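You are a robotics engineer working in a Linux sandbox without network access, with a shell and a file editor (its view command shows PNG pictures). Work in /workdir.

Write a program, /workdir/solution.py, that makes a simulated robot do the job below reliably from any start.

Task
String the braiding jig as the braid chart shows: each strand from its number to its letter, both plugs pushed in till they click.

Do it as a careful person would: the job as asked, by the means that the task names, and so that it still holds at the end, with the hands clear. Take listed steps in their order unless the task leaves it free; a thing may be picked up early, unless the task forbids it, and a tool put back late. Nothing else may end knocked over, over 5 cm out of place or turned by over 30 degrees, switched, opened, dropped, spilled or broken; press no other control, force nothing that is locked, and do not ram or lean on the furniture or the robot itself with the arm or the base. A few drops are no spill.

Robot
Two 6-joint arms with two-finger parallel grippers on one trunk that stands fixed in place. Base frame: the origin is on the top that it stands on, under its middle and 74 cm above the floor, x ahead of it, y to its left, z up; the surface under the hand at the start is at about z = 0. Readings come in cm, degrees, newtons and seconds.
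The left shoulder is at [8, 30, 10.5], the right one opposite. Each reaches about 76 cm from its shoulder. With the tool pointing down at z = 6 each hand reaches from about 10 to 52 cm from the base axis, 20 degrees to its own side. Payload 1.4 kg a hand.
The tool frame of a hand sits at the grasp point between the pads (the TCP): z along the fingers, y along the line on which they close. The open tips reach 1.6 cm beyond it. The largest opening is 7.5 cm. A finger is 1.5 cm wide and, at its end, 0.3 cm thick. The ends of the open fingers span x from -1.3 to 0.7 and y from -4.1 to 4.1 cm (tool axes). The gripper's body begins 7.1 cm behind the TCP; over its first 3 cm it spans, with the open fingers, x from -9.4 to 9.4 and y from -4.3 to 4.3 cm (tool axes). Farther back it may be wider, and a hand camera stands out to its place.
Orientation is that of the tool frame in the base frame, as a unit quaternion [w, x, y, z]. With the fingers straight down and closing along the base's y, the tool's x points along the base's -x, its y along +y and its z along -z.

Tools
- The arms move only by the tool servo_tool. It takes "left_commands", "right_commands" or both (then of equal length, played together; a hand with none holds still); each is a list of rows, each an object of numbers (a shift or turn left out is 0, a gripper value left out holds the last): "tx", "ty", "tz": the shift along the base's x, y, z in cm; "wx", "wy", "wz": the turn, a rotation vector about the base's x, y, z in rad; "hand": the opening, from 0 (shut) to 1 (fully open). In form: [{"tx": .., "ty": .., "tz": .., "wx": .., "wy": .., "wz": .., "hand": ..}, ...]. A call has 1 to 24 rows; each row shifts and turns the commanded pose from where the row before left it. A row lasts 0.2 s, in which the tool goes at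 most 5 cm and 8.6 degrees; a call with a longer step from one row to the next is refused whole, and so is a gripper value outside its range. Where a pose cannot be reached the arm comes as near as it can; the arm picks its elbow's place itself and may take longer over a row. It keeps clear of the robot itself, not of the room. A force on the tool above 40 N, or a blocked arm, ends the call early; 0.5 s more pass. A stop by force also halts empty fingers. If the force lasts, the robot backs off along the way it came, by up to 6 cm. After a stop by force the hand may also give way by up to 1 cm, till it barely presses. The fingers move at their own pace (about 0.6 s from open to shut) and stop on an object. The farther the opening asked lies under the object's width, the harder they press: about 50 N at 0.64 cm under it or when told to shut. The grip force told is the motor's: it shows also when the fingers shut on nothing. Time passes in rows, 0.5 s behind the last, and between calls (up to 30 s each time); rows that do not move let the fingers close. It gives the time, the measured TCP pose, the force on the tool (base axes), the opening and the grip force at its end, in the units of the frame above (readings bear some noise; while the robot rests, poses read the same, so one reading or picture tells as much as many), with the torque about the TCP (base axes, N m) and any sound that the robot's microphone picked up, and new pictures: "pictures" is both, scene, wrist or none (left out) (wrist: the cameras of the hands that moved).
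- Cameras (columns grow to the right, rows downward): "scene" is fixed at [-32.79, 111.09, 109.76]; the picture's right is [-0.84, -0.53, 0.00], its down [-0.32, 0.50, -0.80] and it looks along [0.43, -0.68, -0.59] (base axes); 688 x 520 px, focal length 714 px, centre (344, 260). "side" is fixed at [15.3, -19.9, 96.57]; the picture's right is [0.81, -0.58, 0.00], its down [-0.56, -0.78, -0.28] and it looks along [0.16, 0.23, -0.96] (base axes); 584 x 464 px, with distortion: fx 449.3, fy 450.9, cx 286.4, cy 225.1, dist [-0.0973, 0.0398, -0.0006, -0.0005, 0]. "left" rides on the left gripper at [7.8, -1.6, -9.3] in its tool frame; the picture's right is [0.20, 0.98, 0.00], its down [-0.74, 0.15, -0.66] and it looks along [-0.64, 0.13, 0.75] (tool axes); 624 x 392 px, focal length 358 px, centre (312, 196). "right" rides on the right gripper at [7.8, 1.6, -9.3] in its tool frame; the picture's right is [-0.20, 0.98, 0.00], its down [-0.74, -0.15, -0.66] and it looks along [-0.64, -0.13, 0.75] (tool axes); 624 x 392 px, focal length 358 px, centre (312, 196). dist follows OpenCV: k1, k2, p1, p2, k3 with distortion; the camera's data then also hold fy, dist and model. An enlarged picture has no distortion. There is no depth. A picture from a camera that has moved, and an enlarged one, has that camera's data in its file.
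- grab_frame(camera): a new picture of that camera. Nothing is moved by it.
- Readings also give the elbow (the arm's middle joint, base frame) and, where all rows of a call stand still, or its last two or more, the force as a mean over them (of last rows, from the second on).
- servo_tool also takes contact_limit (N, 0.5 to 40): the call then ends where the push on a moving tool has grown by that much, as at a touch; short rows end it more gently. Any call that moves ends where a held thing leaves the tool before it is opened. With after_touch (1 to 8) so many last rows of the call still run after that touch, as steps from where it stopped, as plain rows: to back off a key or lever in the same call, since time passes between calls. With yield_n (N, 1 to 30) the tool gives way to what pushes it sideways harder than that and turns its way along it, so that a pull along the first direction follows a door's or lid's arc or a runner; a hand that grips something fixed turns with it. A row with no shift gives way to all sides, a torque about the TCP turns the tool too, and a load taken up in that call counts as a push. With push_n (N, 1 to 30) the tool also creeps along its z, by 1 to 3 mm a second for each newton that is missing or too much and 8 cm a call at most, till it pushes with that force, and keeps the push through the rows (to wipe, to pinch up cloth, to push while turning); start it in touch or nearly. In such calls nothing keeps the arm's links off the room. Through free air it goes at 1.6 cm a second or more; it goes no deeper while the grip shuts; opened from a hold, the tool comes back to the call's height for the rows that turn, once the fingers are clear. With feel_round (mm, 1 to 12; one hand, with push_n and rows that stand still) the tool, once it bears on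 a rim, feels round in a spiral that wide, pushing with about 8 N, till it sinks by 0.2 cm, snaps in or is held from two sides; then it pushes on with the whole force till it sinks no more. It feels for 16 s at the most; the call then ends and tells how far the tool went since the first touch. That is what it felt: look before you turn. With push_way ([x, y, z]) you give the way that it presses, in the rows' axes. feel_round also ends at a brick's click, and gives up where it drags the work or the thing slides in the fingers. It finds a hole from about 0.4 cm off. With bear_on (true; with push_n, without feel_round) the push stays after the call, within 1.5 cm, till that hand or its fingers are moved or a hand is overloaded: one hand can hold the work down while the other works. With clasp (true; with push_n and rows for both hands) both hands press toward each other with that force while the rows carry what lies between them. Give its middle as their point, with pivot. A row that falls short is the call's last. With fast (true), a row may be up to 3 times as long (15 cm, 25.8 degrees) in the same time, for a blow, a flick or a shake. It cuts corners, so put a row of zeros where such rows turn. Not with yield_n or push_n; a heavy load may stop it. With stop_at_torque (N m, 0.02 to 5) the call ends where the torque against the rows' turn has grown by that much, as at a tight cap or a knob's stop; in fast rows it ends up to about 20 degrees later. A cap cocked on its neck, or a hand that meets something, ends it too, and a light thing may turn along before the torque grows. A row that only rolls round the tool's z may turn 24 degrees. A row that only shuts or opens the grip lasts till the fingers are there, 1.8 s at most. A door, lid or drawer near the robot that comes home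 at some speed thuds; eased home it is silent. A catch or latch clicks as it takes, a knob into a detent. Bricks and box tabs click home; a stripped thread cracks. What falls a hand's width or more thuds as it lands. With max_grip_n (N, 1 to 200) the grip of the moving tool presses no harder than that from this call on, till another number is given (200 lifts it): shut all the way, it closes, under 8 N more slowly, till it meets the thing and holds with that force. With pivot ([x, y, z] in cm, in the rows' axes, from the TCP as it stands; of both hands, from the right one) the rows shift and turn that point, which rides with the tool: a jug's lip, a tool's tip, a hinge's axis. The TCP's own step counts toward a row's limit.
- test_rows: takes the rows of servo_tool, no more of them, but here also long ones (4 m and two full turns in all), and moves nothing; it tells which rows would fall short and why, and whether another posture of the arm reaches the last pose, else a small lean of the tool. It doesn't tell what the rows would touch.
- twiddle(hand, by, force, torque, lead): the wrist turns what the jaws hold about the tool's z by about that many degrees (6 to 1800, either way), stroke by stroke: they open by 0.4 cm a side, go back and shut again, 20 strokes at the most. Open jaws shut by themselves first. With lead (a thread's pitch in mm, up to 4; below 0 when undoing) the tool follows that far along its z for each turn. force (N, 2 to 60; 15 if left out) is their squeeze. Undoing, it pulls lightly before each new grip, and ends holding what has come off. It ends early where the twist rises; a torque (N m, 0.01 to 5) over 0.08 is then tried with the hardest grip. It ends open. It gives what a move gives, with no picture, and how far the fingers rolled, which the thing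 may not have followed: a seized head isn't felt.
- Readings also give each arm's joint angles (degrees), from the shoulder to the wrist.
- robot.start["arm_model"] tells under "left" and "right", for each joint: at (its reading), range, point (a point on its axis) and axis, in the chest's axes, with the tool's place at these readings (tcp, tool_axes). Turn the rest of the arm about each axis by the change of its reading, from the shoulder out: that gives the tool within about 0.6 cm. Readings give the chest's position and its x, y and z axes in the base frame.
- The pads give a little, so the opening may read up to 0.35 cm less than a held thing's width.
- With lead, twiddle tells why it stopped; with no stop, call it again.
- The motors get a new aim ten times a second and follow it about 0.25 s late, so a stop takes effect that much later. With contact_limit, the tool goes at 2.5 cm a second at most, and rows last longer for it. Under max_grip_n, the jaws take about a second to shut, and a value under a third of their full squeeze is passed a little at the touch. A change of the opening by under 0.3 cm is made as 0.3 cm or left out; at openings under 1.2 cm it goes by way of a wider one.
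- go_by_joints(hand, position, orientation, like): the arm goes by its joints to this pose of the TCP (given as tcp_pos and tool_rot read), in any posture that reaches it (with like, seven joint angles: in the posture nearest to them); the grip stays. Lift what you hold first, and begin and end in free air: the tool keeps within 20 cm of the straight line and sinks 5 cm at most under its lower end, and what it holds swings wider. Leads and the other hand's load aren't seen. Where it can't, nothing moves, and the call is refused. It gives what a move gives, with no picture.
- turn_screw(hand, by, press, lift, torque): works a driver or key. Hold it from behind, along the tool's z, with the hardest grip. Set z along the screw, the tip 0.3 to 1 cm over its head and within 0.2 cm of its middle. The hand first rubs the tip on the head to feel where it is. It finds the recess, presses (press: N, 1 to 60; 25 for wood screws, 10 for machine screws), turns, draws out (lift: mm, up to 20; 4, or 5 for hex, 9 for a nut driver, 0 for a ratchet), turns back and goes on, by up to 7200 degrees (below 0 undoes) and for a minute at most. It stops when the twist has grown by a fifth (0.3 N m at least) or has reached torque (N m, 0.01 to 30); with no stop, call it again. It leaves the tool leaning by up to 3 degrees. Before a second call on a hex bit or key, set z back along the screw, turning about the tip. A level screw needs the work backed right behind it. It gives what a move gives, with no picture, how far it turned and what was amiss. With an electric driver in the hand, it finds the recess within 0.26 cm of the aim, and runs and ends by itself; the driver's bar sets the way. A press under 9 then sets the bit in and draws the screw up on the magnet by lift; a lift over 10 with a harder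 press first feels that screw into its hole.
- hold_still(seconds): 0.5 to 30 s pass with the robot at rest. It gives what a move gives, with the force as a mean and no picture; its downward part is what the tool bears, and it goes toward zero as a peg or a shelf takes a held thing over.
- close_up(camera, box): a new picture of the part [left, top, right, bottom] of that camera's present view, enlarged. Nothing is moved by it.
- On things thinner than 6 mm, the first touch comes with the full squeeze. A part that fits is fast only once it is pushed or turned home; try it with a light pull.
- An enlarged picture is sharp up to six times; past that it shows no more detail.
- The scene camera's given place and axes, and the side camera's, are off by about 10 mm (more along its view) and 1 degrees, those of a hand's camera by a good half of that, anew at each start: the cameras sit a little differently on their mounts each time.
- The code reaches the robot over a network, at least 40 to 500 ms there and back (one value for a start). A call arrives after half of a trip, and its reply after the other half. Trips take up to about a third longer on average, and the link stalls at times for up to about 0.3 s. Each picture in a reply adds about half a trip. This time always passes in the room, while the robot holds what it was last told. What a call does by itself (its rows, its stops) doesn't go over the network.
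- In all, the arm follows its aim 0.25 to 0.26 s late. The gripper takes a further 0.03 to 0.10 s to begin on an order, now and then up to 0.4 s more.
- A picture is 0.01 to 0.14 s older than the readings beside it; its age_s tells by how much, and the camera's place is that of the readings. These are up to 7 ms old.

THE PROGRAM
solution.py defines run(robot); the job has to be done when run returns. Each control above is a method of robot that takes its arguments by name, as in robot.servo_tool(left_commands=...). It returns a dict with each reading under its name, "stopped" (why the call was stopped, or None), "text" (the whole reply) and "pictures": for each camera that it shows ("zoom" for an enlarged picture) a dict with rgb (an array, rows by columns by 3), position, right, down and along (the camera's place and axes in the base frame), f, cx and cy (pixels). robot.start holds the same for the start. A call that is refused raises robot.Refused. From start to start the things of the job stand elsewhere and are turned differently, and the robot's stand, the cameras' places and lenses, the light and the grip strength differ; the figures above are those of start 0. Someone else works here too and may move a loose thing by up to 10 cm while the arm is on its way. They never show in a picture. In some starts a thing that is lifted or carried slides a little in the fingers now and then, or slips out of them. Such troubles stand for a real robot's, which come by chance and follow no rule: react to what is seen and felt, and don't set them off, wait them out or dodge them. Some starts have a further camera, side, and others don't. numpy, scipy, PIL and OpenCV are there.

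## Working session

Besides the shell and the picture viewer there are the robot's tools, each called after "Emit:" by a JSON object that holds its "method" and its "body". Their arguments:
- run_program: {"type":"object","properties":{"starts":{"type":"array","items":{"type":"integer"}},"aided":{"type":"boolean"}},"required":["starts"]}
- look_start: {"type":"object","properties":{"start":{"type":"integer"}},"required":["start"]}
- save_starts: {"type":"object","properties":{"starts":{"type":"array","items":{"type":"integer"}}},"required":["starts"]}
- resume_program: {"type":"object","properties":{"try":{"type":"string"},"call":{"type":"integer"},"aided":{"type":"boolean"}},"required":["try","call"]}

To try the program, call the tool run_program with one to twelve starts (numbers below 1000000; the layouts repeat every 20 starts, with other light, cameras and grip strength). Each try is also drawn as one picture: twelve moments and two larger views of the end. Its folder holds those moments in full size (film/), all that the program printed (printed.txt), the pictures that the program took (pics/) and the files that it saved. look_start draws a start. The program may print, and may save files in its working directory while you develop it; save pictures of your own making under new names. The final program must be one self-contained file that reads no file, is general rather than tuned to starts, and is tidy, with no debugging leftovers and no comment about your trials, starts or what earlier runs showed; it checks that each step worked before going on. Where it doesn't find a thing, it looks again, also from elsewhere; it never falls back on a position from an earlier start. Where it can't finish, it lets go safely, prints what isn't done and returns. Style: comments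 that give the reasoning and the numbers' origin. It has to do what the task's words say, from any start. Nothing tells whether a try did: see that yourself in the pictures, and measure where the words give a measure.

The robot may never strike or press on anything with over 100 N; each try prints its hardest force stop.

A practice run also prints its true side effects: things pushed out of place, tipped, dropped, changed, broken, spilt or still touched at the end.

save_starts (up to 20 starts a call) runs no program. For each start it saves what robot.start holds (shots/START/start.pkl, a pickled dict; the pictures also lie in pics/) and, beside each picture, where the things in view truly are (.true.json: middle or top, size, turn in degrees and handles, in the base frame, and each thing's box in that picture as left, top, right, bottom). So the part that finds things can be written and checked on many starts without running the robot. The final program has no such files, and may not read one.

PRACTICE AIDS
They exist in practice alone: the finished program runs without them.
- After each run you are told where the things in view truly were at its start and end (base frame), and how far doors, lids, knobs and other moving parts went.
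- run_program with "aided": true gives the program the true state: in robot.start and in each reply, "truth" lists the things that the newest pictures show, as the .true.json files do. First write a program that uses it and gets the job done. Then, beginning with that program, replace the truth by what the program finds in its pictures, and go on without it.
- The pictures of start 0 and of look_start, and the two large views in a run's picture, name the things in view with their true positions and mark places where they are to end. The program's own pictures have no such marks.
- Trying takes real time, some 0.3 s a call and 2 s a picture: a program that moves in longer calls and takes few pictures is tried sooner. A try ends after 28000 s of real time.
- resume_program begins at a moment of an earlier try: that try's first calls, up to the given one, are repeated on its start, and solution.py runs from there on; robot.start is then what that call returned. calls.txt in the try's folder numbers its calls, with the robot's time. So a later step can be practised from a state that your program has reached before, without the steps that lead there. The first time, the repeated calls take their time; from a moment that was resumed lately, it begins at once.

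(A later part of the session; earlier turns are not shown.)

Emit:
{"method": "run_program", "body": {"starts": [6200,6201,6202,6203,6204,6205,6206,6207,6208,6209]}}

```text
start 6200: the program ran to its end; ended at 506 s after 295 calls; force stops 0; side effects: none; picture: runs/045_start6200/film.png
truly, at the start (base frame, cm): orange strand middle [46.5, 21.1, 0.4]; orange cord plug middle [34.6, 17.0, 0.7], turned -73.0 degrees; orange cord plug middle [58.7, 24.2, 0.7], turned -73.0 degrees; green strand middle [42.6, -19.8, 0.6]; green cord plug middle [31.0, -15.1, 0.6], turned 66.0 degrees; green cord plug middle [53.7, -25.8, 0.6], turned 63.0 degrees; blue strand middle [44.3, 27.8, 0.4]; blue cord plug middle [32.5, 23.4, 0.7], turned -72.0 degrees; blue cord plug middle [56.4, 31.2, 0.7], turned -72.0 degrees; yellow strand middle [26.6, -15.1, 0.4]; yellow cord plug middle [15.7, -8.9, 0.6], turned -117.0 degrees; yellow cord plug middle [38.2, -20.0, 0.6], turned -115.0 degrees; round bead middle [37.5, 43.5, 0.9], turned -73.0 degrees; hex bead middle [44.5, 50.5, 0.8], turned -39.0 degrees; braid chart middle [64.5, -1.4, 13.3], turned -89.0 degrees; bead leaflet middle [63.9, 61.5, 13.3], turned -90.0 degrees
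truly, at the end (base frame, cm): orange strand middle [41.0, -0.2, 2.6]; orange cord plug middle [43.5, 10.4, 3.3], turned 179.0 degrees; orange cord plug middle [35.5, -9.4, 3.3], turned 180.0 degrees; green strand middle [39.5, 0.3, 2.8]; green cord plug middle [43.5, -9.4, 3.3], turned 180.0 degrees; green cord plug middle [39.5, 10.4, 3.3], turned 179.0 degrees; blue strand middle [35.6, 0.0, 2.2]; blue cord plug middle [35.5, 10.3, 3.2], turned -180.0 degrees; blue cord plug middle [31.5, -9.4, 3.3], turned 179.0 degrees; yellow strand middle [37.0, 1.2, 2.5]; yellow cord plug middle [39.5, -9.4, 3.3], turned 0.0 degrees; yellow cord plug middle [31.5, 10.4, 3.3], turned 0.0 degrees; hex bead middle [30.5, 43.5, 0.8], turned -5.0 degrees; round bead middle [37.5, 43.5, 0.9], turned -73.0 degrees; round bead middle [30.5, 50.5, 0.9], turned 29.0 degrees; bead leaflet middle [63.9, 61.5, 13.3], turned -90.0 degrees
All eight plugs have clicked into the sockets that the chart shows.

start 6201: the program ran to its end; ended at 496 s after 293 calls; force stops 0; side effects: none; picture: runs/045_start6201/film.png
truly, at the start (base frame, cm): orange strand middle [33.8, 15.3, 0.4]; orange cord plug middle [21.3, 13.8, 0.7], turned -85.0 degrees; orange cord plug middle [46.4, 15.8, 0.7], turned -85.0 degrees; green strand middle [37.3, -29.9, 0.4]; green cord plug middle [25.0, -32.5, 0.7], turned -74.0 degrees; green cord plug middle [49.5, -26.8, 0.7], turned -78.0 degrees; blue strand middle [29.8, 22.2, 0.4]; blue cord plug middle [17.3, 23.8, 0.7], turned -100.0 degrees; blue cord plug middle [42.1, 19.5, 0.7], turned -100.0 degrees; yellow strand middle [36.1, -30.4, 0.5]; yellow cord plug middle [25.5, -23.5, 0.7], turned -121.0 degrees; yellow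 cord plug middle [47.2, -36.3, 0.7], turned -121.0 degrees; round bead middle [37.5, 38.5, 0.9], turned -73.0 degrees; hex bead middle [30.5, 38.5, 0.8], turned -5.0 degrees; brass stopper middle [37.5, 45.5, 0.8], turned 90.0 degrees; hex bead middle [44.5, 45.5, 0.8], turned -39.0 degrees
truly, at the end (base frame, cm): orange strand middle [40.8, -5.1, 2.5]; orange cord plug middle [43.5, 5.4, 3.3], turned 180.0 degrees; orange cord plug middle [35.5, -14.4, 3.3], turned -180.0 degrees; green strand middle [43.6, -4.0, 2.5]; green cord plug middle [43.5, -14.4, 3.3], turned -1.0 degrees; green cord plug middle [39.5, 5.4, 3.2], turned 1.0 degrees; blue strand middle [35.6, -5.0, 2.3]; blue cord plug middle [35.5, 5.3, 3.3], turned -179.0 degrees; blue cord plug middle [31.5, -14.4, 3.2], turned 179.0 degrees; yellow strand middle [37.0, -3.8, 2.5]; yellow cord plug middle [39.5, -14.4, 3.3], turned 1.0 degrees; yellow cord plug middle [31.5, 5.4, 3.3], turned 0.0 degrees; hex bead middle [30.5, 38.5, 0.8], turned -5.0 degrees; brass stopper middle [37.5, 45.5, 0.8], turned 90.0 degrees; hex bead middle [44.5, 45.5, 0.8], turned -39.0 degrees; bead leaflet middle [63.9, 56.5, 13.3], turned -90.0 degrees
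All eight plugs have clicked into the sockets that the chart shows.

start 6202: the program ran to its end; ended at 539 s after 270 calls; force stops 0; side effects: none; picture: runs/045_start6202/film.png
truly, at the start (base frame, cm): orange strand middle [28.9, 27.2, 0.4]; orange cord plug middle [16.3, 26.1, 0.7], turned -87.0 degrees; orange cord plug middle [41.5, 27.3, 0.7], turned -87.0 degrees; green strand middle [24.1, -20.6, 0.4]; green cord plug middle [12.8, -15.2, 0.7], turned -113.0 degrees; green cord plug middle [35.9, -25.1, 0.7], turned -113.0 degrees; blue strand middle [25.5, 20.7, 0.4]; blue cord plug middle [13.1, 18.5, 0.7], turned -82.0 degrees; blue cord plug middle [38.1, 21.9, 0.7], turned -82.0 degrees; yellow strand middle [38.3, -18.0, 0.4]; yellow cord plug middle [26.5, -13.7, 0.7], turned -107.0 degrees; yellow cord plug middle [50.5, -21.2, 0.7], turned -107.0 degrees; round bead middle [37.5, 48.5, 0.9], turned -73.0 degrees; hex bead middle [30.5, 48.5, 0.8], turned -5.0 degrees; brass stopper middle [37.5, 55.5, 0.8], turned 90.0 degrees; hex bead middle [44.5, 55.5, 0.8], turned -39.0 degrees
truly, at the end (base frame, cm): orange strand middle [40.8, 4.9, 2.4]; orange cord plug middle [43.5, 15.3, 3.3], turned -180.0 degrees; orange cord plug middle [35.5, -4.4, 3.3], turned 179.0 degrees; green strand middle [43.6, 6.0, 2.5]; green cord plug middle [43.5, -4.4, 3.3], turned -1.0 degrees; green cord plug middle [39.5, 15.3, 3.2], turned 1.0 degrees; blue strand middle [35.5, 5.0, 2.3]; blue cord plug middle [35.5, 15.3, 3.3], turned 180.0 degrees; blue cord plug middle [31.5, -4.4, 3.3], turned 180.0 degrees; yellow strand middle [37.0, 6.2, 2.4]; yellow cord plug middle [39.5, -4.3, 3.3], turned 1.0 degrees; yellow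 cord plug middle [31.5, 15.3, 3.2], turned 0.0 degrees; hex bead middle [30.5, 48.5, 0.8], turned -5.0 degrees; round bead middle [37.5, 48.5, 0.9], turned -73.0 degrees; round bead middle [30.5, 55.5, 0.9], turned 29.0 degrees; brass stopper middle [37.5, 55.5, 0.8], turned 90.0 degrees
All eight plugs have clicked into the sockets that the chart shows.

start 6203: the program ran to its end; ended at 526 s after 315 calls; force stops 0; side effects: none; picture: runs/045_start6203/film.png
truly, at the start (base frame, cm): orange strand middle [30.7, 28.1, 1.2]; orange cord plug middle [18.7, 31.5, 0.7], turned -110.0 degrees; orange cord plug middle [43.2, 26.2, 0.7], turned -94.0 degrees; green strand middle [30.0, -20.1, 0.4]; green cord plug middle [17.5, -18.4, 0.7], turned -95.0 degrees; green cord plug middle [42.6, -20.7, 0.7], turned -95.0 degrees; blue strand middle [39.2, 25.6, 0.4]; blue cord plug middle [27.1, 29.1, 0.6], turned -108.0 degrees; blue cord plug middle [51.0, 21.0, 0.6], turned -110.0 degrees; yellow strand middle [42.4, -18.2, 0.4]; yellow cord plug middle [30.4, -14.4, 0.7], turned -105.0 degrees; yellow cord plug middle [54.7, -20.9, 0.7], turned -105.0 degrees; round bead middle [37.5, 48.5, 0.9], turned -73.0 degrees; hex bead middle [30.5, 48.5, 0.8], turned -5.0 degrees; brass stopper middle [37.5, 55.5, 0.8], turned 90.0 degrees; hex bead middle [44.5, 55.5, 0.8], turned -39.0 degrees
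truly, at the end (base frame, cm): orange strand middle [41.1, 4.9, 2.4]; orange cord plug middle [43.6, 15.3, 3.2], turned 79.0 degrees; orange cord plug middle [35.5, -4.4, 3.3], turned -179.0 degrees; green strand middle [43.6, 6.0, 2.6]; green cord plug middle [43.5, -4.3, 3.3], turned 0.0 degrees; green cord plug middle [39.5, 15.4, 3.3], turned 0.0 degrees; blue strand middle [35.6, 5.0, 2.3]; blue cord plug middle [35.5, 15.3, 3.3], turned -179.0 degrees; blue cord plug middle [31.5, -4.4, 3.3], turned 180.0 degrees; yellow strand middle [36.9, 6.2, 2.6]; yellow cord plug middle [39.5, -4.4, 3.3], turned 1.0 degrees; yellow cord plug middle [31.5, 15.4, 3.3], turned 0.0 degrees; hex bead middle [30.5, 48.5, 0.8], turned -5.0 degrees; round bead middle [37.5, 48.5, 0.9], turned -73.0 degrees; round bead middle [30.5, 55.5, 0.9], turned 29.0 degrees; brass stopper middle [37.5, 55.5, 0.8], turned 90.0 degrees
All eight plugs have clicked into the sockets that the chart shows.

start 6204: the program ran to its end; ended at 475 s after 271 calls; force stops 0; side effects: none; picture: runs/045_start6204/film.png
truly, at the start (base frame, cm): orange strand middle [33.1, 17.5, 0.4]; orange cord plug middle [20.8, 20.2, 0.7], turned -105.0 degrees; orange cord plug middle [45.2, 13.9, 0.6], turned -105.0 degrees; green strand middle [39.6, -27.8, 0.4]; green cord plug middle [27.1, -29.0, 0.7], turned -82.0 degrees; green cord plug middle [52.0, -25.4, 0.7], turned -82.0 degrees; blue strand middle [28.7, 21.5, 0.4]; blue cord plug middle [17.7, 15.5, 0.7], turned -64.0 degrees; blue cord plug middle [40.3, 26.5, 0.7], turned -64.0 degrees; yellow strand middle [31.7, -20.6, 0.4]; yellow cord plug middle [19.2, -19.5, 0.7], turned -92.0 degrees; yellow cord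 plug middle [44.3, -20.5, 0.7], turned -92.0 degrees; round bead middle [32.5, 43.5, 0.9], turned -73.0 degrees; hex bead middle [39.5, 50.5, 0.8], turned -39.0 degrees; braid chart middle [58.6, 3.6, 13.3], turned -90.0 degrees; bead leaflet middle [58.9, 61.5, 13.3], turned -90.0 degrees
truly, at the end (base frame, cm): orange strand middle [35.9, -0.2, 2.3]; orange cord plug middle [38.5, 10.3, 3.3], turned 179.0 degrees; orange cord plug middle [30.5, -9.4, 3.3], turned 179.0 degrees; green strand middle [38.6, 1.0, 2.6]; green cord plug middle [38.5, -9.3, 3.3], turned 0.0 degrees; green cord plug middle [34.5, 10.4, 3.3], turned 0.0 degrees; blue strand middle [30.5, 0.0, 2.3]; blue cord plug middle [30.5, 10.3, 3.3], turned 180.0 degrees; blue cord plug middle [26.5, -9.4, 3.3], turned 180.0 degrees; yellow strand middle [32.0, 1.2, 2.6]; yellow cord plug middle [34.5, -9.3, 3.3], turned 1.0 degrees; yellow cord plug middle [26.5, 10.4, 3.3], turned 0.0 degrees; bead leaflet middle [58.9, 61.5, 13.3], turned -90.0 degrees; braid chart middle [58.6, 3.6, 13.3], turned -90.0 degrees
All eight plugs have clicked into the sockets that the chart shows.

start 6205: the program ran to its end; ended at 507 s after 264 calls; force stops 0; side effects: none; picture: runs/045_start6205/film.png
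truly, at the start (base frame, cm): orange strand middle [28.4, 22.8, 0.4]; orange cord plug middle [16.1, 19.9, 0.7], turned -79.0 degrees; orange cord plug middle [40.8, 24.5, 0.7], turned -79.0 degrees; green strand middle [24.8, -17.6, 0.4]; green cord plug middle [14.2, -10.8, 0.6], turned -120.0 degrees; green cord plug middle [36.0, -23.4, 0.6], turned -120.0 degrees; blue strand middle [39.1, 34.2, 0.4]; blue cord plug middle [26.6, 35.7, 0.7], turned -99.0 degrees; blue cord plug middle [51.4, 31.7, 0.7], turned -99.0 degrees; yellow strand middle [36.8, -17.0, 0.4]; yellow cord plug middle [25.5, -22.6, 0.7], turned -61.0 degrees; yellow cord plug middle [47.6, -10.5, 0.6], turned -61.0 degrees; round bead middle [37.5, 48.5, 0.9], turned -73.0 degrees; hex bead middle [30.5, 48.5, 0.8], turned -5.0 degrees; brass stopper middle [37.5, 55.5, 0.8], turned 90.0 degrees; hex bead middle [44.5, 55.5, 0.8], turned -39.0 degrees
truly, at the end (base frame, cm): orange strand middle [40.9, 4.9, 2.4]; orange cord plug middle [43.5, 15.4, 3.3], turned -180.0 degrees; orange cord plug middle [35.5, -4.4, 3.3], turned 179.0 degrees; green strand middle [43.7, 5.9, 2.5]; green cord plug middle [43.5, -4.3, 3.3], turned 0.0 degrees; green cord plug middle [39.6, 15.3, 3.2], turned 2.0 degrees; blue strand middle [35.6, 5.0, 2.2]; blue cord plug middle [35.5, 15.3, 3.3], turned -180.0 degrees; blue cord plug middle [31.5, -4.3, 3.2], turned 179.0 degrees; yellow strand middle [36.9, 6.2, 2.4]; yellow cord plug middle [39.5, -4.4, 3.3], turned 0.0 degrees; yellow cord plug middle [31.5, 15.4, 3.3], turned 1.0 degrees; hex bead middle [30.5, 48.5, 0.8], turned -5.0 degrees; round bead middle [37.5, 48.5, 0.9], turned -73.0 degrees; brass stopper middle [37.5, 55.5, 0.8],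 turned 90.0 degrees; braid chart middle [63.9, 5.5, 13.3], turned -90.0 degrees
All eight plugs have clicked into the sockets that the chart shows.

start 6206: the program ran to its end; ended at 732 s after 391 calls; force stops 0; side effects: none; picture: runs/045_start6206/film.png
truly, at the start (base frame, cm): orange strand middle [31.0, 24.6, 0.4]; orange cord plug middle [18.5, 26.1, 0.7], turned -99.0 degrees; orange cord plug middle [43.3, 22.1, 0.7], turned -99.0 degrees; green strand middle [24.9, -19.6, 0.4]; green cord plug middle [13.0, -15.8, 0.7], turned -105.0 degrees; green cord plug middle [37.2, -22.4, 0.7], turned -105.0 degrees; blue strand middle [27.1, 33.3, 0.4]; blue cord plug middle [15.1, 37.1, 0.7], turned -110.0 degrees; blue cord plug middle [38.7, 28.4, 0.7], turned -110.0 degrees; yellow strand middle [37.0, -12.7, 0.4]; yellow cord plug middle [24.7, -10.4, 0.7], turned -98.0 degrees; yellow cord plug middle [49.6, -13.9, 0.7], turned -98.0 degrees; round bead middle [37.5, 48.5, 0.9], turned -73.0 degrees; hex bead middle [44.5, 55.5, 0.8], turned -39.0 degrees; braid chart middle [63.9, 5.5, 13.3], turned -90.0 degrees; bead leaflet middle [63.9, 66.5, 13.3], turned -90.0 degrees
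truly, at the end (base frame, cm): orange strand middle [40.9, 4.8, 2.4]; orange cord plug middle [43.5, 15.3, 3.3], turned -179.0 degrees; orange cord plug middle [35.5, -4.4, 3.3], turned 179.0 degrees; green strand middle [43.6, 6.0, 2.5]; green cord plug middle [43.5, -4.4, 3.3], turned -1.0 degrees; green cord plug middle [39.5, 15.3, 3.2], turned 0.0 degrees; blue strand middle [35.6, 5.1, 2.4]; blue cord plug middle [35.6, 15.4, 3.3], turned -178.0 degrees; blue cord plug middle [31.5, -4.4, 3.3], turned 179.0 degrees; yellow strand middle [37.0, 6.1, 2.4]; yellow cord plug middle [39.5, -4.4, 3.3], turned 0.0 degrees; yellow cord plug middle [31.5, 15.4, 3.3], turned 0.0 degrees; hex bead middle [44.5, 55.5, 0.8], turned -39.0 degrees; braid chart middle [63.9, 5.5, 13.3], turned -90.0 degrees
All eight plugs have clicked into the sockets that the chart shows.

start 6207: the program ran to its end; ended at 494 s after 263 calls; force stops 0; side effects: none; picture: runs/045_start6207/film.png
truly, at the start (base frame, cm): orange strand middle [27.2, 12.5, 0.4]; orange cord plug middle [14.7, 13.2, 0.7], turned -96.0 degrees; orange cord plug middle [39.7, 10.7, 0.7], turned -96.0 degrees; green strand middle [35.2, -33.3, 0.4]; green cord plug middle [23.0, -30.3, 0.7], turned -101.0 degrees; green cord plug middle [47.6, -35.3, 0.7], turned -101.0 degrees; blue strand middle [36.7, 17.1, 0.4]; blue cord plug middle [24.1, 16.0, 0.7], turned -88.0 degrees; blue cord plug middle [49.2, 17.1, 0.7], turned -88.0 degrees; yellow strand middle [28.8, -20.2, 0.4]; yellow cord plug middle [16.2, -20.0, 0.7], turned -88.0 degrees; yellow cord plug middle [41.3, -19.2, 0.7], turned -88.0 degrees; round bead middle [37.5, 38.5, 0.9], turned -73.0 degrees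; hex bead middle [30.5, 38.5, 0.8], turned -5.0 degrees; brass stopper middle [37.5, 45.5, 0.8], turned 90.0 degrees; hex bead middle [44.5, 45.5, 0.8], turned -39.0 degrees
truly, at the end (base frame, cm): orange strand middle [40.9, -5.2, 2.4]; orange cord plug middle [43.5, 5.3, 3.3], turned 180.0 degrees; orange cord plug middle [35.5, -14.4, 3.2], turned 179.0 degrees; green strand middle [43.5, -4.0, 2.6]; green cord plug middle [43.5, -14.3, 3.3], turned -1.0 degrees; green cord plug middle [39.5, 5.4, 3.3], turned 0.0 degrees; blue strand middle [35.5, -5.0, 2.3]; blue cord plug middle [35.5, 5.3, 3.3], turned 180.0 degrees; blue cord plug middle [31.5, -14.4, 3.2], turned 180.0 degrees; yellow strand middle [36.9, -3.8, 2.5]; yellow cord plug middle [39.5, -14.3, 3.3], turned 0.0 degrees; yellow cord plug middle [31.5, 5.4, 3.3], turned 0.0 degrees; hex bead middle [30.5, 38.5, 0.8], turned -5.0 degrees; round bead middle [37.5, 38.5, 0.9], turned -73.0 degrees; round bead middle [30.5, 45.5, 0.9], turned 29.0 degrees; brass stopper middle [37.5, 45.5, 0.8], turned 90.0 degrees
All eight plugs have clicked into the sockets that the chart shows.

start 6208: the program ran to its end; ended at 756 s after 376 calls; force stops 0; side effects: none; picture: runs/045_start6208/film.png
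truly, at the start (base frame, cm): orange strand middle [27.9, 13.3, 0.4]; orange cord plug middle [15.5, 15.2, 0.7], turned -101.0 degrees; orange cord plug middle [40.2, 10.4, 0.7], turned -101.0 degrees; green strand middle [28.0, -26.4, 0.4]; green cord plug middle [15.6, -24.6, 0.7], turned -94.0 degrees; green cord plug middle [40.6, -27.2, 0.7], turned -95.0 degrees; blue strand middle [34.0, 23.5, 0.4]; blue cord plug middle [21.5, 24.0, 0.7], turned -95.0 degrees; blue cord plug middle [46.5, 21.9, 0.7], turned -95.0 degrees; yellow strand middle [26.9, -27.1, 0.5]; yellow cord plug middle [14.5, -29.6, 0.6], turned -77.0 degrees; yellow cord plug middle [38.9, -23.4, 0.6], turned -75.0 degrees; round bead middle [37.5, 38.5, 0.9], turned -73.0 degrees; hex bead middle [30.5, 38.5, 0.8], turned -5.0 degrees; brass stopper middle [37.5, 45.5, 0.8], turned 90.0 degrees; hex bead middle [44.5, 45.5, 0.8], turned -39.0 degrees
truly, at the end (base frame, cm): orange strand middle [41.0, -5.2, 2.7]; orange cord plug middle [43.6, 5.3, 3.3], turned -177.0 degrees; orange cord plug middle [35.5, -14.4, 3.3], turned -179.0 degrees; green strand middle [43.6, -4.0, 2.6]; green cord plug middle [43.5, -14.4, 3.3], turned 0.0 degrees; green cord plug middle [39.5, 5.4, 3.3], turned 0.0 degrees; blue strand middle [33.1, -4.5, 4.6]; blue cord plug middle [35.6, 5.3, 3.2], turned -179.0 degrees; blue cord plug middle [31.5, -14.4, 3.3], turned -180.0 degrees; yellow strand middle [37.2, -3.7, 3.0]; yellow cord plug middle [39.5, -14.4, 3.3], turned 0.0 degrees; yellow cord plug middle [31.5, 5.4, 3.3], turned 0.0 degrees; hex bead middle [30.5, 38.5, 0.8], turned -5.0 degrees; round bead middle [37.5, 38.5, 0.9], turned -73.0 degrees; round bead middle [30.5, 45.5, 0.9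], turned 29.0 degrees; brass stopper middle [37.5, 45.5, 0.8], turned 90.0 degrees
All eight plugs have clicked into the sockets that the chart shows.

start 6209: the program ran to its end; ended at 506 s after 263 calls; force stops 0; side effects: none; picture: runs/045_start6209/film.png
truly, at the start (base frame, cm): orange strand middle [28.2, 15.0, 0.4]; orange cord plug middle [15.8, 13.1, 0.7], turned -84.0 degrees; orange cord plug middle [40.8, 15.7, 0.7], turned -84.0 degrees; green strand middle [42.3, -30.6, 0.4]; green cord plug middle [29.7, -31.0, 0.7], turned -86.0 degrees; green cord plug middle [54.8, -29.1, 0.7], turned -86.0 degrees; blue strand middle [29.2, 22.8, 0.4]; blue cord plug middle [17.9, 17.4, 0.7], turned -67.0 degrees; blue cord plug middle [41.0, 27.2, 0.7], turned -67.0 degrees; yellow strand middle [29.9, -25.8, 0.4]; yellow cord plug middle [17.3, -24.9, 0.7], turned -92.0 degrees; yellow cord plug middle [42.5, -25.5, 0.7], turned -92.0 degrees; round bead middle [37.5, 38.5, 0.9], turned -73.0 degrees; hex bead middle [30.5, 38.5, 0.8], turned -5.0 degrees; brass stopper middle [37.5, 45.5, 0.8], turned 90.0 degrees; hex bead middle [44.5, 45.5, 0.8], turned -39.0 degrees
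truly, at the end (base frame, cm): orange strand middle [40.8, -5.1, 2.5]; orange cord plug middle [43.5, 5.4, 3.3], turned 180.0 degrees; orange cord plug middle [35.5, -14.4, 3.3], turned -180.0 degrees; green strand middle [43.6, -4.0, 2.5]; green cord plug middle [43.5, -14.4, 3.3], turned 0.0 degrees; green cord plug middle [39.5, 5.4, 3.2], turned 0.0 degrees; blue strand middle [35.5, -5.0, 2.3]; blue cord plug middle [35.5, 5.3, 3.3], turned 180.0 degrees; blue cord plug middle [31.5, -14.4, 3.3], turned 180.0 degrees; yellow strand middle [36.9, -3.9, 2.4]; yellow cord plug middle [39.5, -14.4, 3.3], turned 0.0 degrees; yellow cord plug middle [31.5, 5.4, 3.2], turned 1.0 degrees; hex bead middle [30.5, 38.5, 0.8], turned -5.0 degrees; round bead middle [37.5, 38.5, 0.9], turned -73.0 degrees; hex bead middle [44.5, 45.5, 0.8], turned -39.0 degrees; bead leaflet middle [63.9, 56.5, 13.3], turned -90.0 degrees
All eight plugs have clicked into the sockets that the chart shows.
```

View /workdir/runs/045_start6208/film.png

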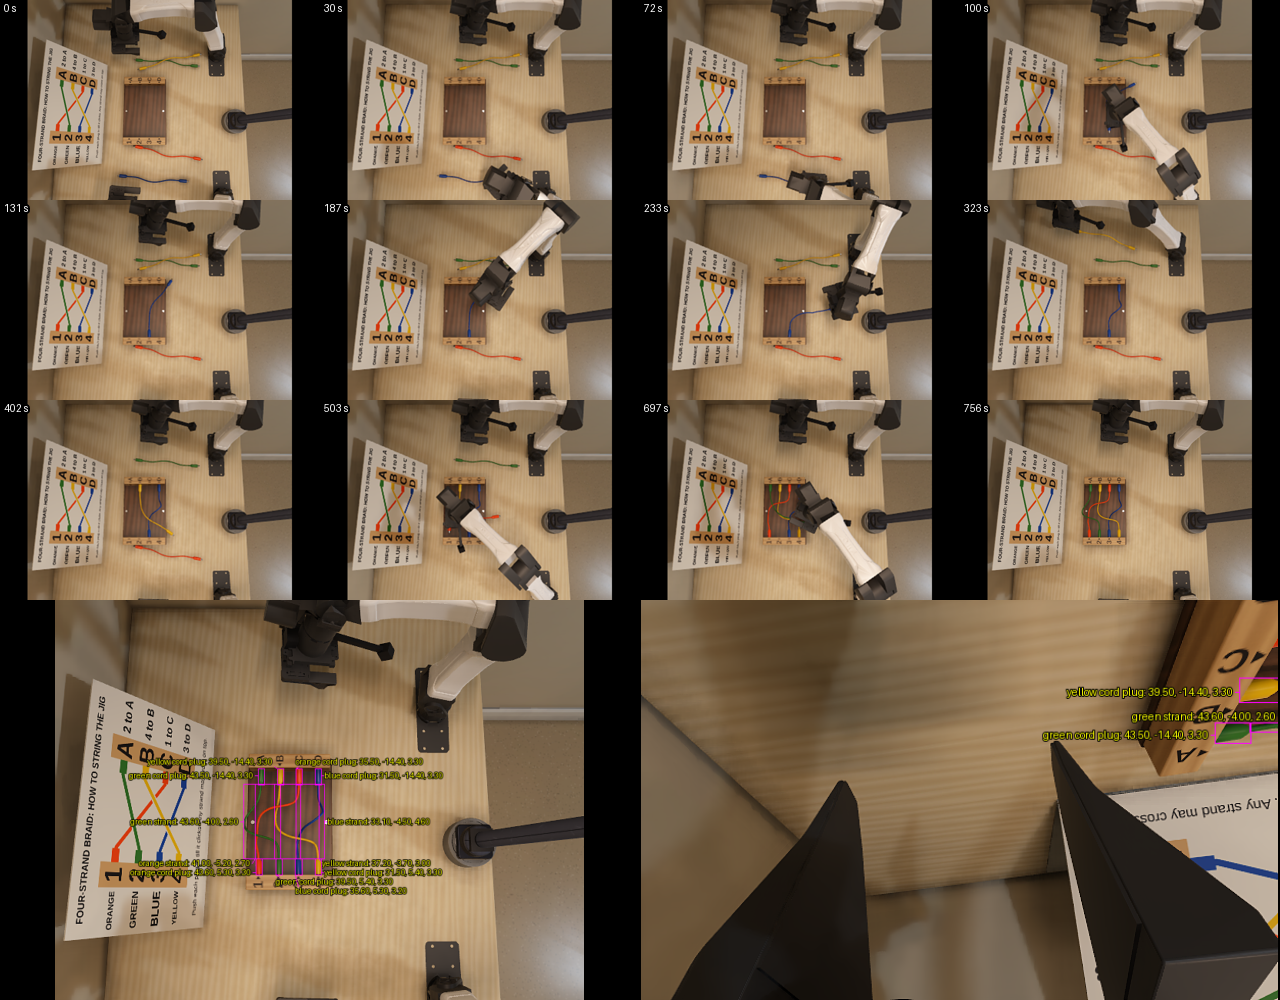

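Emit:
{"method": "run_program", "body": {"starts": [6210,6211,6212,6213,6214,6215,6216,6217,6218,6219]}}

```text
start 6210: the program ran to its end; ended at 476 s after 261 calls; force stops 0; side effects: none; picture: runs/046_start6210/film.png
truly, at the start (base frame, cm): orange strand middle [26.5, 9.1, 0.4]; orange cord plug middle [15.2, 3.8, 0.7], turned -66.0 degrees; orange cord plug middle [38.6, 12.5, 0.7], turned -75.0 degrees; green strand middle [49.0, -30.2, 0.4]; green cord plug middle [36.5, -29.2, 0.7], turned -92.0 degrees; green cord plug middle [61.6, -30.1, 0.7], turned -92.0 degrees; blue strand middle [27.6, 17.3, 0.4]; blue cord plug middle [15.1, 15.6, 0.7], turned -85.0 degrees; blue cord plug middle [40.1, 17.8, 0.7], turned -85.0 degrees; yellow strand middle [26.6, -17.2, 0.4]; yellow cord plug middle [15.5, -11.4, 0.6], turned -116.0 degrees; yellow cord plug middle [38.3, -21.6, 0.6], turned -112.0 degrees; round bead middle [37.5, 38.5, 0.9], turned -73.0 degrees; hex bead middle [30.5, 38.5, 0.8], turned -5.0 degrees; brass stopper middle [37.5, 45.5, 0.8], turned 90.0 degrees; hex bead middle [44.5, 45.5, 0.8], turned -39.0 degrees
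truly, at the end (base frame, cm): orange strand middle [40.9, -5.2, 2.5]; orange cord plug middle [43.5, 5.4, 3.3], turned 180.0 degrees; orange cord plug middle [35.5, -14.4, 3.3], turned -180.0 degrees; green strand middle [43.6, -4.0, 2.6]; green cord plug middle [43.5, -14.4, 3.3], turned 0.0 degrees; green cord plug middle [39.5, 5.4, 3.2], turned 1.0 degrees; blue strand middle [35.6, -5.0, 2.3]; blue cord plug middle [35.5, 5.3, 3.2], turned -179.0 degrees; blue cord plug middle [31.5, -14.4, 3.3], turned 180.0 degrees; yellow strand middle [37.0, -3.8, 2.5]; yellow cord plug middle [39.5, -14.4, 3.3], turned 0.0 degrees; yellow cord plug middle [31.5, 5.4, 3.3], turned 0.0 degrees; hex bead middle [30.5, 38.5, 0.8], turned -5.0 degrees; round bead middle [37.5, 38.5, 0.9], turned -73.0 degrees; hex bead middle [44.5, 45.5, 0.8], turned -39.0 degrees; bead leaflet middle [63.9, 56.5, 13.3], turned -90.0 degrees
All eight plugs have clicked into the sockets that the chart shows.

start 6211: the program ran to its end; ended at 539 s after 291 calls; force stops 0; side effects: none; picture: runs/046_start6211/film.png
truly, at the start (base frame, cm): orange strand middle [23.5, 19.0, 0.4]; orange cord plug middle [11.0, 17.3, 0.7], turned -85.0 degrees; orange cord plug middle [36.0, 19.6, 0.7], turned -85.0 degrees; green strand middle [20.3, -13.1, 0.4]; green cord plug middle [8.0, -10.3, 0.7], turned -100.0 degrees; green cord plug middle [32.8, -14.7, 0.7], turned -100.0 degrees; blue strand middle [31.9, 27.5, 0.4]; blue cord plug middle [19.4, 27.1, 0.7], turned -91.0 degrees; blue cord plug middle [44.5, 26.7, 0.7], turned -91.0 degrees; yellow strand middle [30.8, -19.5, 0.4]; yellow cord plug middle [18.3, -21.4, 0.7], turned -79.0 degrees; yellow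 cord plug middle [43.0, -16.6, 0.7], turned -79.0 degrees; round bead middle [32.5, 43.5, 0.9], turned -73.0 degrees; hex bead middle [25.5, 43.5, 0.8], turned -5.0 degrees; hex bead middle [39.5, 50.5, 0.8], turned -39.0 degrees; brass stopper middle [32.5, 50.5, 0.8], turned 90.0 degrees
truly, at the end (base frame, cm): orange strand middle [33.7, 1.0, 2.5]; orange cord plug middle [30.5, -9.4, 3.3], turned 0.0 degrees; orange cord plug middle [38.5, 10.4, 3.3], turned 0.0 degrees; green strand middle [38.4, 0.9, 2.6]; green cord plug middle [38.5, -9.4, 3.3], turned -1.0 degrees; green cord plug middle [34.5, 10.4, 3.3], turned 1.0 degrees; blue strand middle [30.5, 0.1, 2.2]; blue cord plug middle [30.5, 10.4, 3.3], turned -180.0 degrees; blue cord plug middle [26.5, -9.4, 3.2], turned 178.0 degrees; yellow strand middle [31.9, 1.2, 2.5]; yellow cord plug middle [34.5, -9.4, 3.3], turned 0.0 degrees; yellow cord plug middle [26.5, 10.4, 3.3], turned 1.0 degrees; round bead middle [32.5, 43.5, 0.9], turned -73.0 degrees; hex bead middle [25.5, 43.5, 0.8], turned -5.0 degrees; brass stopper middle [32.5, 50.5, 0.8], turned 90.0 degrees; round bead middle [25.5, 50.5, 0.9], turned 29.0 degrees
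All eight plugs have clicked into the sockets that the chart shows.

start 6212: the program ran to its end; ended at 779 s after 613 calls; force stops 0; side effects: none; picture: runs/046_start6212/film.png
truly, at the start (base frame, cm): orange strand middle [28.2, 18.1, 0.4]; orange cord plug middle [15.7, 19.7, 0.7], turned -102.0 degrees; orange cord plug middle [40.8, 16.4, 0.7], turned -93.0 degrees; green strand middle [25.8, -27.1, 0.4]; green cord plug middle [14.2, -22.3, 0.7], turned -109.0 degrees; green cord plug middle [37.9, -30.7, 0.7], turned -109.0 degrees; blue strand middle [18.0, 15.8, 0.4]; blue cord plug middle [5.5, 14.8, 0.6], turned -87.0 degrees; blue cord plug middle [30.6, 15.2, 0.6], turned -92.0 degrees; yellow strand middle [19.6, -16.9, 0.4]; yellow cord plug middle [7.0, -16.2, 0.7], turned -91.0 degrees; yellow cord plug middle [32.2, -16.5, 0.7], turned -91.0 degrees; round bead middle [27.5, 43.5, 0.9], turned -73.0 degrees; hex bead middle [34.5, 50.5, 0.8], turned -39.0 degrees; hex bead middle [20.5, 43.5, 0.8], turned -5.0 degrees; brass stopper middle [27.5, 50.5, 0.8], turned 90.0 degrees
truly, at the end (base frame, cm): orange strand middle [31.0, -0.2, 2.5]; orange cord plug middle [33.5, 10.3, 3.3], turned 180.0 degrees; orange cord plug middle [25.5, -9.4, 3.3], turned 180.0 degrees; green strand middle [33.6, 0.9, 2.5]; green cord plug middle [33.5, -9.4, 3.3], turned 0.0 degrees; green cord plug middle [29.5, 10.3, 3.2], turned 0.0 degrees; blue strand middle [21.6, 1.1, 2.3]; blue cord plug middle [21.5, -9.3, 3.3], turned 1.0 degrees; blue cord plug middle [25.5, 10.4, 3.3], turned 0.0 degrees; yellow strand middle [27.0, 1.2, 2.4]; yellow cord plug middle [29.5, -9.3, 3.3], turned 0.0 degrees; yellow cord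 plug middle [21.5, 10.4, 3.2], turned 0.0 degrees; round bead middle [27.5, 43.5, 0.9], turned -73.0 degrees; hex bead middle [20.5, 43.5, 0.8], turned -5.0 degrees; brass stopper middle [27.5, 50.5, 0.8], turned 90.0 degrees; hex bead middle [34.5, 50.5, 0.8], turned -39.0 degrees
All eight plugs have clicked into the sockets that the chart shows.

start 6213: the program ran to its end; ended at 510 s after 288 calls; force stops 0; side effects: none; picture: runs/046_start6213/film.png
truly, at the start (base frame, cm): orange strand middle [32.3, 12.0, 0.4]; orange cord plug middle [20.5, 7.8, 0.7], turned -71.0 degrees; orange cord plug middle [44.6, 14.5, 0.7], turned -78.0 degrees; green strand middle [37.7, -33.0, 0.4]; green cord plug middle [25.3, -30.8, 0.7], turned -98.0 degrees; green cord plug middle [50.2, -34.1, 0.7], turned -98.0 degrees; blue strand middle [27.0, 13.8, 0.5]; blue cord plug middle [14.8, 17.2, 0.7], turned -109.0 degrees; blue cord plug middle [39.1, 10.3, 0.7], turned -101.0 degrees; yellow strand middle [37.6, -24.7, 0.4]; yellow cord plug middle [25.1, -23.4, 0.7], turned -94.0 degrees; yellow cord plug middle [50.2, -25.0, 0.7], turned -94.0 degrees; round bead middle [37.5, 38.5, 0.9], turned -73.0 degrees; brass stopper middle [37.5, 45.5, 0.8], turned 90.0 degrees; hex bead middle [44.5, 45.5, 0.8], turned -39.0 degrees; bead leaflet middle [63.9, 56.5, 13.3], turned -90.0 degrees
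truly, at the end (base frame, cm): orange strand middle [40.8, -5.1, 2.4]; orange cord plug middle [43.5, 5.4, 3.3], turned 180.0 degrees; orange cord plug middle [35.5, -14.3, 3.2], turned 179.0 degrees; green strand middle [43.6, -4.0, 2.5]; green cord plug middle [43.5, -14.4, 3.3], turned 0.0 degrees; green cord plug middle [39.5, 5.3, 3.2], turned 1.0 degrees; blue strand middle [35.4, -5.0, 2.3]; blue cord plug middle [35.5, 5.3, 3.3], turned -178.0 degrees; blue cord plug middle [31.5, -14.4, 3.3], turned 180.0 degrees; yellow strand middle [36.9, -3.8, 2.4]; yellow cord plug middle [39.5, -14.3, 3.3], turned 0.0 degrees; yellow cord plug middle [31.5, 5.4, 3.3], turned 0.0 degrees; brass stopper middle [37.5, 45.5, 0.8], turned 90.0 degrees; bead leaflet middle [63.9, 56.5, 13.3], turned -90.0 degrees; braid chart middle [64.4, -3.1, 13.3], turned -92.0 degrees
All eight plugs have clicked into the sockets that the chart shows.

start 6214: the program ran to its end; ended at 567 s after 359 calls; force stops 0; side effects: none; picture: runs/046_start6214/film.png
truly, at the start (base frame, cm): orange strand middle [28.9, 17.7, 0.4]; orange cord plug middle [16.5, 20.1, 0.7], turned -104.0 degrees; orange cord plug middle [41.0, 14.3, 0.7], turned -103.0 degrees; green strand middle [23.5, -28.1, 0.4]; green cord plug middle [12.8, -21.5, 0.7], turned -119.0 degrees; green cord plug middle [34.8, -33.8, 0.7], turned -119.0 degrees; blue strand middle [36.8, 18.4, 0.5]; blue cord plug middle [24.2, 17.8, 0.7], turned -89.0 degrees; blue cord plug middle [49.4, 18.0, 0.6], turned -89.0 degrees; yellow strand middle [35.3, -22.6, 0.4]; yellow cord plug middle [23.6, -17.9, 0.7], turned -110.0 degrees; yellow cord plug middle [47.3, -26.4, 0.7], turned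 -110.0 degrees; round bead middle [37.5, 38.5, 0.9], turned -73.0 degrees; hex bead middle [30.5, 38.5, 0.8], turned -5.0 degrees; brass stopper middle [37.5, 45.5, 0.8], turned 90.0 degrees; hex bead middle [44.5, 45.5, 0.8], turned -39.0 degrees
truly, at the end (base frame, cm): orange strand middle [40.9, -5.2, 2.4]; orange cord plug middle [43.5, 5.4, 3.3], turned -180.0 degrees; orange cord plug middle [35.5, -14.4, 3.2], turned 179.0 degrees; green strand middle [43.6, -4.0, 2.6]; green cord plug middle [43.5, -14.4, 3.3], turned -1.0 degrees; green cord plug middle [39.5, 5.4, 3.3], turned 1.0 degrees; blue strand middle [35.6, -5.0, 2.3]; blue cord plug middle [35.5, 5.3, 3.2], turned -179.0 degrees; blue cord plug middle [31.5, -14.4, 3.3], turned 179.0 degrees; yellow strand middle [37.0, -3.8, 2.5]; yellow cord plug middle [39.5, -14.4, 3.3], turned 1.0 degrees; yellow cord plug middle [31.5, 5.4, 3.3], turned 1.0 degrees; round bead middle [37.5, 38.5, 0.9], turned -73.0 degrees; bead leaflet middle [63.9, 56.5, 13.3], turned -90.0 degrees; braid chart middle [64.1, -4.0, 13.3], turned -90.0 degrees
All eight plugs have clicked into the sockets that the chart shows.

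start 6215: the program ran to its end; ended at 599 s after 357 calls; force stops 0; side effects: none; picture: runs/046_start6215/film.png
truly, at the start (base frame, cm): orange strand middle [23.8, 21.0, 0.6]; orange cord plug middle [12.4, 15.5, 0.7], turned 118.0 degrees; orange cord plug middle [34.4, 27.7, 0.7], turned 120.0 degrees; green strand middle [29.4, -22.3, 0.4]; green cord plug middle [17.2, -19.5, 0.7], turned -100.0 degrees; green cord plug middle [41.9, -24.0, 0.7], turned -100.0 degrees; blue strand middle [31.0, 25.9, 0.4]; blue cord plug middle [18.9, 29.4, 0.7], turned -108.0 degrees; blue cord plug middle [42.7, 21.4, 0.7], turned -109.0 degrees; yellow strand middle [33.2, -13.6, 0.4]; yellow cord plug middle [21.1, -9.9, 0.7], turned -104.0 degrees; yellow cord plug middle [45.5, -16.1, 0.7], turned -104.0 degrees; round bead middle [32.5, 48.5, 0.9], turned -73.0 degrees; braid chart middle [58.9, 5.5, 13.3], turned -90.0 degrees; bead leaflet middle [58.9, 66.5, 13.3], turned -90.0 degrees
truly, at the end (base frame, cm): orange strand middle [33.3, 6.2, 2.6]; orange cord plug middle [38.5, 15.3, 3.3], turned -1.0 degrees; orange cord plug middle [30.5, -4.3, 3.2], turned 0.0 degrees; green strand middle [38.4, 6.0, 2.4]; green cord plug middle [38.5, -4.4, 3.3], turned -1.0 degrees; green cord plug middle [34.5, 15.4, 3.2], turned 0.0 degrees; blue strand middle [29.0, 5.0, 2.6]; blue cord plug middle [30.5, 15.3, 3.2], turned -3.0 degrees; blue cord plug middle [26.6, -4.3, 3.3], turned 0.0 degrees; yellow strand middle [32.0, 6.2, 2.7]; yellow cord plug middle [34.5, -4.3, 3.3], turned 1.0 degrees; yellow cord plug middle [26.5, 15.4, 3.3], turned -1.0 degrees; round bead middle [32.5, 48.5, 0.9], turned -73.0 degrees; braid chart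 middle [58.9, 5.5, 13.3], turned -90.0 degrees; bead leaflet middle [58.9, 66.5, 13.3], turned -90.0 degrees
All eight plugs have clicked into the sockets that the chart shows.

start 6216: the program ran to its end; ended at 771 s after 354 calls; force stops 0; side effects: none; picture: runs/046_start6216/film.png
truly, at the start (base frame, cm): orange strand middle [24.0, 15.4, 0.4]; orange cord plug middle [11.4, 14.7, 0.7], turned -89.0 degrees; orange cord plug middle [36.5, 15.0, 0.7], turned -89.0 degrees; green strand middle [26.8, -17.2, 0.4]; green cord plug middle [15.9, -11.0, 0.6], turned -117.0 degrees; green cord plug middle [38.4, -22.1, 0.6], turned -115.0 degrees; blue strand middle [37.0, 21.7, 0.4]; blue cord plug middle [24.5, 23.0, 0.7], turned -98.0 degrees; blue cord plug middle [49.4, 19.3, 0.7], turned -98.0 degrees; yellow strand middle [26.1, -24.9, 0.4]; yellow cord plug middle [13.9, -21.7, 0.7], turned -102.0 degrees; yellow cord plug middle [38.5, -26.9, 0.7], turned -102.0 degrees; round bead middle [37.5, 38.5, 0.9], turned -73.0 degrees; hex bead middle [30.5, 38.5, 0.8], turned -5.0 degrees; brass stopper middle [37.5, 45.5, 0.8], turned 90.0 degrees; hex bead middle [44.5, 45.5, 0.8], turned -39.0 degrees
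truly, at the end (base frame, cm): orange strand middle [40.8, -5.2, 2.3]; orange cord plug middle [43.5, 5.4, 3.3], turned -180.0 degrees; orange cord plug middle [35.5, -14.4, 3.3], turned 180.0 degrees; green strand middle [43.6, -4.0, 2.7]; green cord plug middle [43.5, -14.4, 3.3], turned 0.0 degrees; green cord plug middle [39.5, 5.4, 3.3], turned 0.0 degrees; blue strand middle [35.6, -5.1, 2.3]; blue cord plug middle [35.5, 5.3, 3.3], turned -180.0 degrees; blue cord plug middle [31.5, -14.4, 3.3], turned 180.0 degrees; yellow strand middle [34.5, -5.1, 2.4]; yellow cord plug middle [31.5, 5.4, 3.3], turned -179.0 degrees; yellow cord plug middle [39.5, -14.4, 3.3], turned -180.0 degrees; hex bead middle [30.5, 38.5, 0.8], turned -5.0 degrees; round bead middle [37.5, 38.5, 0.9], turned -73.0 degrees; round bead middle [30.5, 45.5, 0.9], turned 29.0 degrees; brass stopper middle [37.5, 45.5, 0.8], turned 90.0 degrees
All eight plugs have clicked into the sockets that the chart shows.

start 6217: the program ran to its end; ended at 468 s after 282 calls; force stops 0; side effects: none; picture: runs/046_start6217/film.png
truly, at the start (base frame, cm): orange strand middle [29.7, 19.6, 0.5]; orange cord plug middle [17.1, 18.7, 0.6], turned -88.0 degrees; orange cord plug middle [42.3, 19.4, 0.7], turned -89.0 degrees; green strand middle [33.1, -29.5, 0.4]; green cord plug middle [20.6, -27.6, 0.7], turned -96.0 degrees; green cord plug middle [45.6, -30.3, 0.7], turned -96.0 degrees; blue strand middle [33.8, 20.5, 0.4]; blue cord plug middle [22.6, 26.2, 0.7], turned -119.0 degrees; blue cord plug middle [44.5, 13.8, 0.7], turned -119.0 degrees; yellow strand middle [35.6, -21.4, 0.4]; yellow cord plug middle [23.1, -21.2, 0.7], turned -88.0 degrees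; yellow cord plug middle [48.2, -20.5, 0.7], turned -88.0 degrees; round bead middle [32.5, 43.5, 0.9], turned -73.0 degrees; hex bead middle [25.5, 43.5, 0.8], turned -5.0 degrees; hex bead middle [39.5, 50.5, 0.8], turned -39.0 degrees; brass stopper middle [32.5, 50.5, 0.8], turned 90.0 degrees
truly, at the end (base frame, cm): orange strand middle [36.0, -0.1, 2.2]; orange cord plug middle [38.5, 10.4, 3.3], turned -179.0 degrees; orange cord plug middle [30.5, -9.3, 3.2], turned 177.0 degrees; green strand middle [37.1, 1.3, 2.4]; green cord plug middle [38.5, -9.4, 3.3], turned 1.0 degrees; green cord plug middle [34.4, 10.3, 3.3], turned -3.0 degrees; blue strand middle [30.7, 0.0, 2.3]; blue cord plug middle [30.5, 10.4, 3.3], turned -180.0 degrees; blue cord plug middle [26.5, -9.4, 3.3], turned 179.0 degrees; yellow strand middle [31.9, 1.2, 2.6]; yellow cord plug middle [34.5, -9.3, 3.3], turned 1.0 degrees; yellow cord plug middle [26.5, 10.4, 3.2], turned 0.0 degrees; round bead middle [32.5, 43.5, 0.9], turned -73.0 degrees; hex bead middle [25.5, 43.5, 0.8], turned -5.0 degrees; brass stopper middle [32.5, 50.5, 0.8], turned 90.0 degrees; round bead middle [25.5, 50.5, 0.9], turned 29.0 degrees
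All eight plugs have clicked into the sockets that the chart shows.

start 6218: the program ran to its end; ended at 544 s after 384 calls; force stops 0; side effects: none; picture: runs/046_start6218/film.png
truly, at the start (base frame, cm): orange strand middle [21.6, 18.4, 0.4]; orange cord plug middle [9.1, 16.6, 0.7], turned -84.0 degrees; orange cord plug middle [34.2, 19.1, 0.7], turned -84.0 degrees; green strand middle [26.8, -27.7, 0.4]; green cord plug middle [14.4, -30.0, 0.7], turned -77.0 degrees; green cord plug middle [38.9, -24.3, 0.7], turned -77.0 degrees; blue strand middle [28.6, 29.8, 0.4]; blue cord plug middle [17.8, 23.2, 0.7], turned -61.0 degrees; blue cord plug middle [39.8, 35.3, 0.7], turned -61.0 degrees; yellow strand middle [32.8, -17.2, 0.4]; yellow cord plug middle [20.3, -18.6, 0.7], turned -81.0 degrees; yellow cord plug middle [45.1, -14.6, 0.7], turned -81.0 degrees; round bead middle [32.5, 43.5, 0.9], turned -73.0 degrees; hex bead middle [25.5, 43.5, 0.8], turned -5.0 degrees; hex bead middle [39.5, 50.5, 0.8], turned -39.0 degrees; brass stopper middle [32.5, 50.5, 0.8], turned 90.0 degrees
truly, at the end (base frame, cm): orange strand middle [35.8, -0.1, 2.4]; orange cord plug middle [38.5, 10.4, 3.3], turned -180.0 degrees; orange cord plug middle [30.5, -9.4, 3.2], turned 179.0 degrees; green strand middle [38.6, 1.0, 2.6]; green cord plug middle [38.5, -9.4, 3.3], turned 0.0 degrees; green cord plug middle [34.5, 10.4, 3.3], turned 0.0 degrees; blue strand middle [30.5, 0.0, 2.2]; blue cord plug middle [30.5, 10.4, 3.3], turned -180.0 degrees; blue cord plug middle [26.5, -9.4, 3.2], turned 178.0 degrees; yellow strand middle [32.0, 1.1, 2.4]; yellow cord plug middle [34.5, -9.4, 3.3], turned 0.0 degrees; yellow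 cord plug middle [26.5, 10.4, 3.3], turned 0.0 degrees; round bead middle [32.5, 43.5, 0.9], turned -73.0 degrees; hex bead middle [25.5, 43.5, 0.8], turned -5.0 degrees; brass stopper middle [32.5, 50.5, 0.8], turned 90.0 degrees; round bead middle [25.5, 50.5, 0.9], turned 29.0 degrees
All eight plugs have clicked into the sockets that the chart shows.

start 6219: the program ran to its end; ended at 599 s after 352 calls; force stops 0; side effects: none; picture: runs/046_start6219/film.png
truly, at the start (base frame, cm): orange strand middle [33.1, 12.1, 0.4]; orange cord plug middle [20.5, 11.7, 0.7], turned -91.0 degrees; orange cord plug middle [45.7, 11.3, 0.7], turned -91.0 degrees; green strand middle [34.9, -29.5, 0.4]; green cord plug middle [22.6, -26.9, 0.7], turned -99.0 degrees; green cord plug middle [47.4, -31.0, 0.7], turned -99.0 degrees; blue strand middle [29.4, 21.8, 0.4]; blue cord plug middle [18.0, 16.4, 0.7], turned -67.0 degrees; blue cord plug middle [41.1, 26.3, 0.7], turned -67.0 degrees; yellow strand middle [22.0, -22.9, 0.4]; yellow cord plug middle [10.8, -17.2, 0.7], turned -114.0 degrees; yellow cord plug middle [33.7, -27.5, 0.7], turned -114.0 degrees; round bead middle [32.5, 38.5, 0.9], turned -73.0 degrees; hex bead middle [39.5, 45.5, 0.8], turned -39.0 degrees; hex bead middle [25.5, 38.5, 0.8], turned -5.0 degrees; brass stopper middle [32.5, 45.5, 0.8], turned 90.0 degrees
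truly, at the end (base frame, cm): orange strand middle [33.2, -3.8, 2.7]; orange cord plug middle [30.5, -14.4, 3.3], turned 0.0 degrees; orange cord plug middle [38.5, 5.3, 3.3], turned -1.0 degrees; green strand middle [38.6, -4.0, 2.5]; green cord plug middle [38.5, -14.3, 3.3], turned 0.0 degrees; green cord plug middle [34.5, 5.4, 3.3], turned -1.0 degrees; blue strand middle [30.5, -5.0, 2.3]; blue cord plug middle [30.5, 5.4, 3.3], turned -180.0 degrees; blue cord plug middle [26.5, -14.4, 3.3], turned 180.0 degrees; yellow strand middle [32.0, -3.8, 2.5]; yellow cord plug middle [34.5, -14.3, 3.3], turned 1.0 degrees; yellow cord plug middle [26.5, 5.3, 3.2], turned 0.0 degrees; round bead middle [32.5, 38.5, 0.9], turned -73.0 degrees; hex bead middle [25.5, 38.5, 0.8], turned -5.0 degrees; brass stopper middle [32.5, 45.5, 0.8], turned 90.0 degrees; round bead middle [25.5, 45.5, 0.9], turned 29.0 degrees
All eight plugs have clicked into the sockets that the chart shows.
```

```bash
cd /workdir; cp solution.py dev/final_v046.py; md5sum solution.py runs/046_start6219/solution.py runs/045_start6200/solution.py; cat runs/04[56]_*/printed.txt | sort | uniq -c; cat runs/04[56]_*/calls.txt | sed -E 's/^[0-9]+ [0-9.]+ s //' | sed -E 's/[0-9.]+/N/g' | sort | uniq -c | sort -rn | head; for d in runs/04[56]_*; do echo -n "$(basename $d):$(grep -c close_up $d/calls.txt) "; done; echo
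```

```text
de13497bd39759d77067d2914c95183a  solution.py
de13497bd39759d77067d2914c95183a  runs/046_start6219/solution.py
de13497bd39759d77067d2914c95183a  runs/045_start6200/solution.py
     20 All eight plugs have clicked into the sockets that the chart shows.
   4505 servo_tool
   1370 test_rows
    667 close_up
045_start6200:34 045_start6201:32 045_start6202:32 045_start6203:32 045_start6204:32 045_start6205:32 045_start6206:37 045_start6207:32 045_start6208:34 045_start6209:32 046_start6210:32 046_start6211:32 046_start6212:36 046_start6213:32 046_start6214:37 046_start6215:32 046_start6216:33 046_start6217:32 046_start6218:36 046_start6219:36 
```

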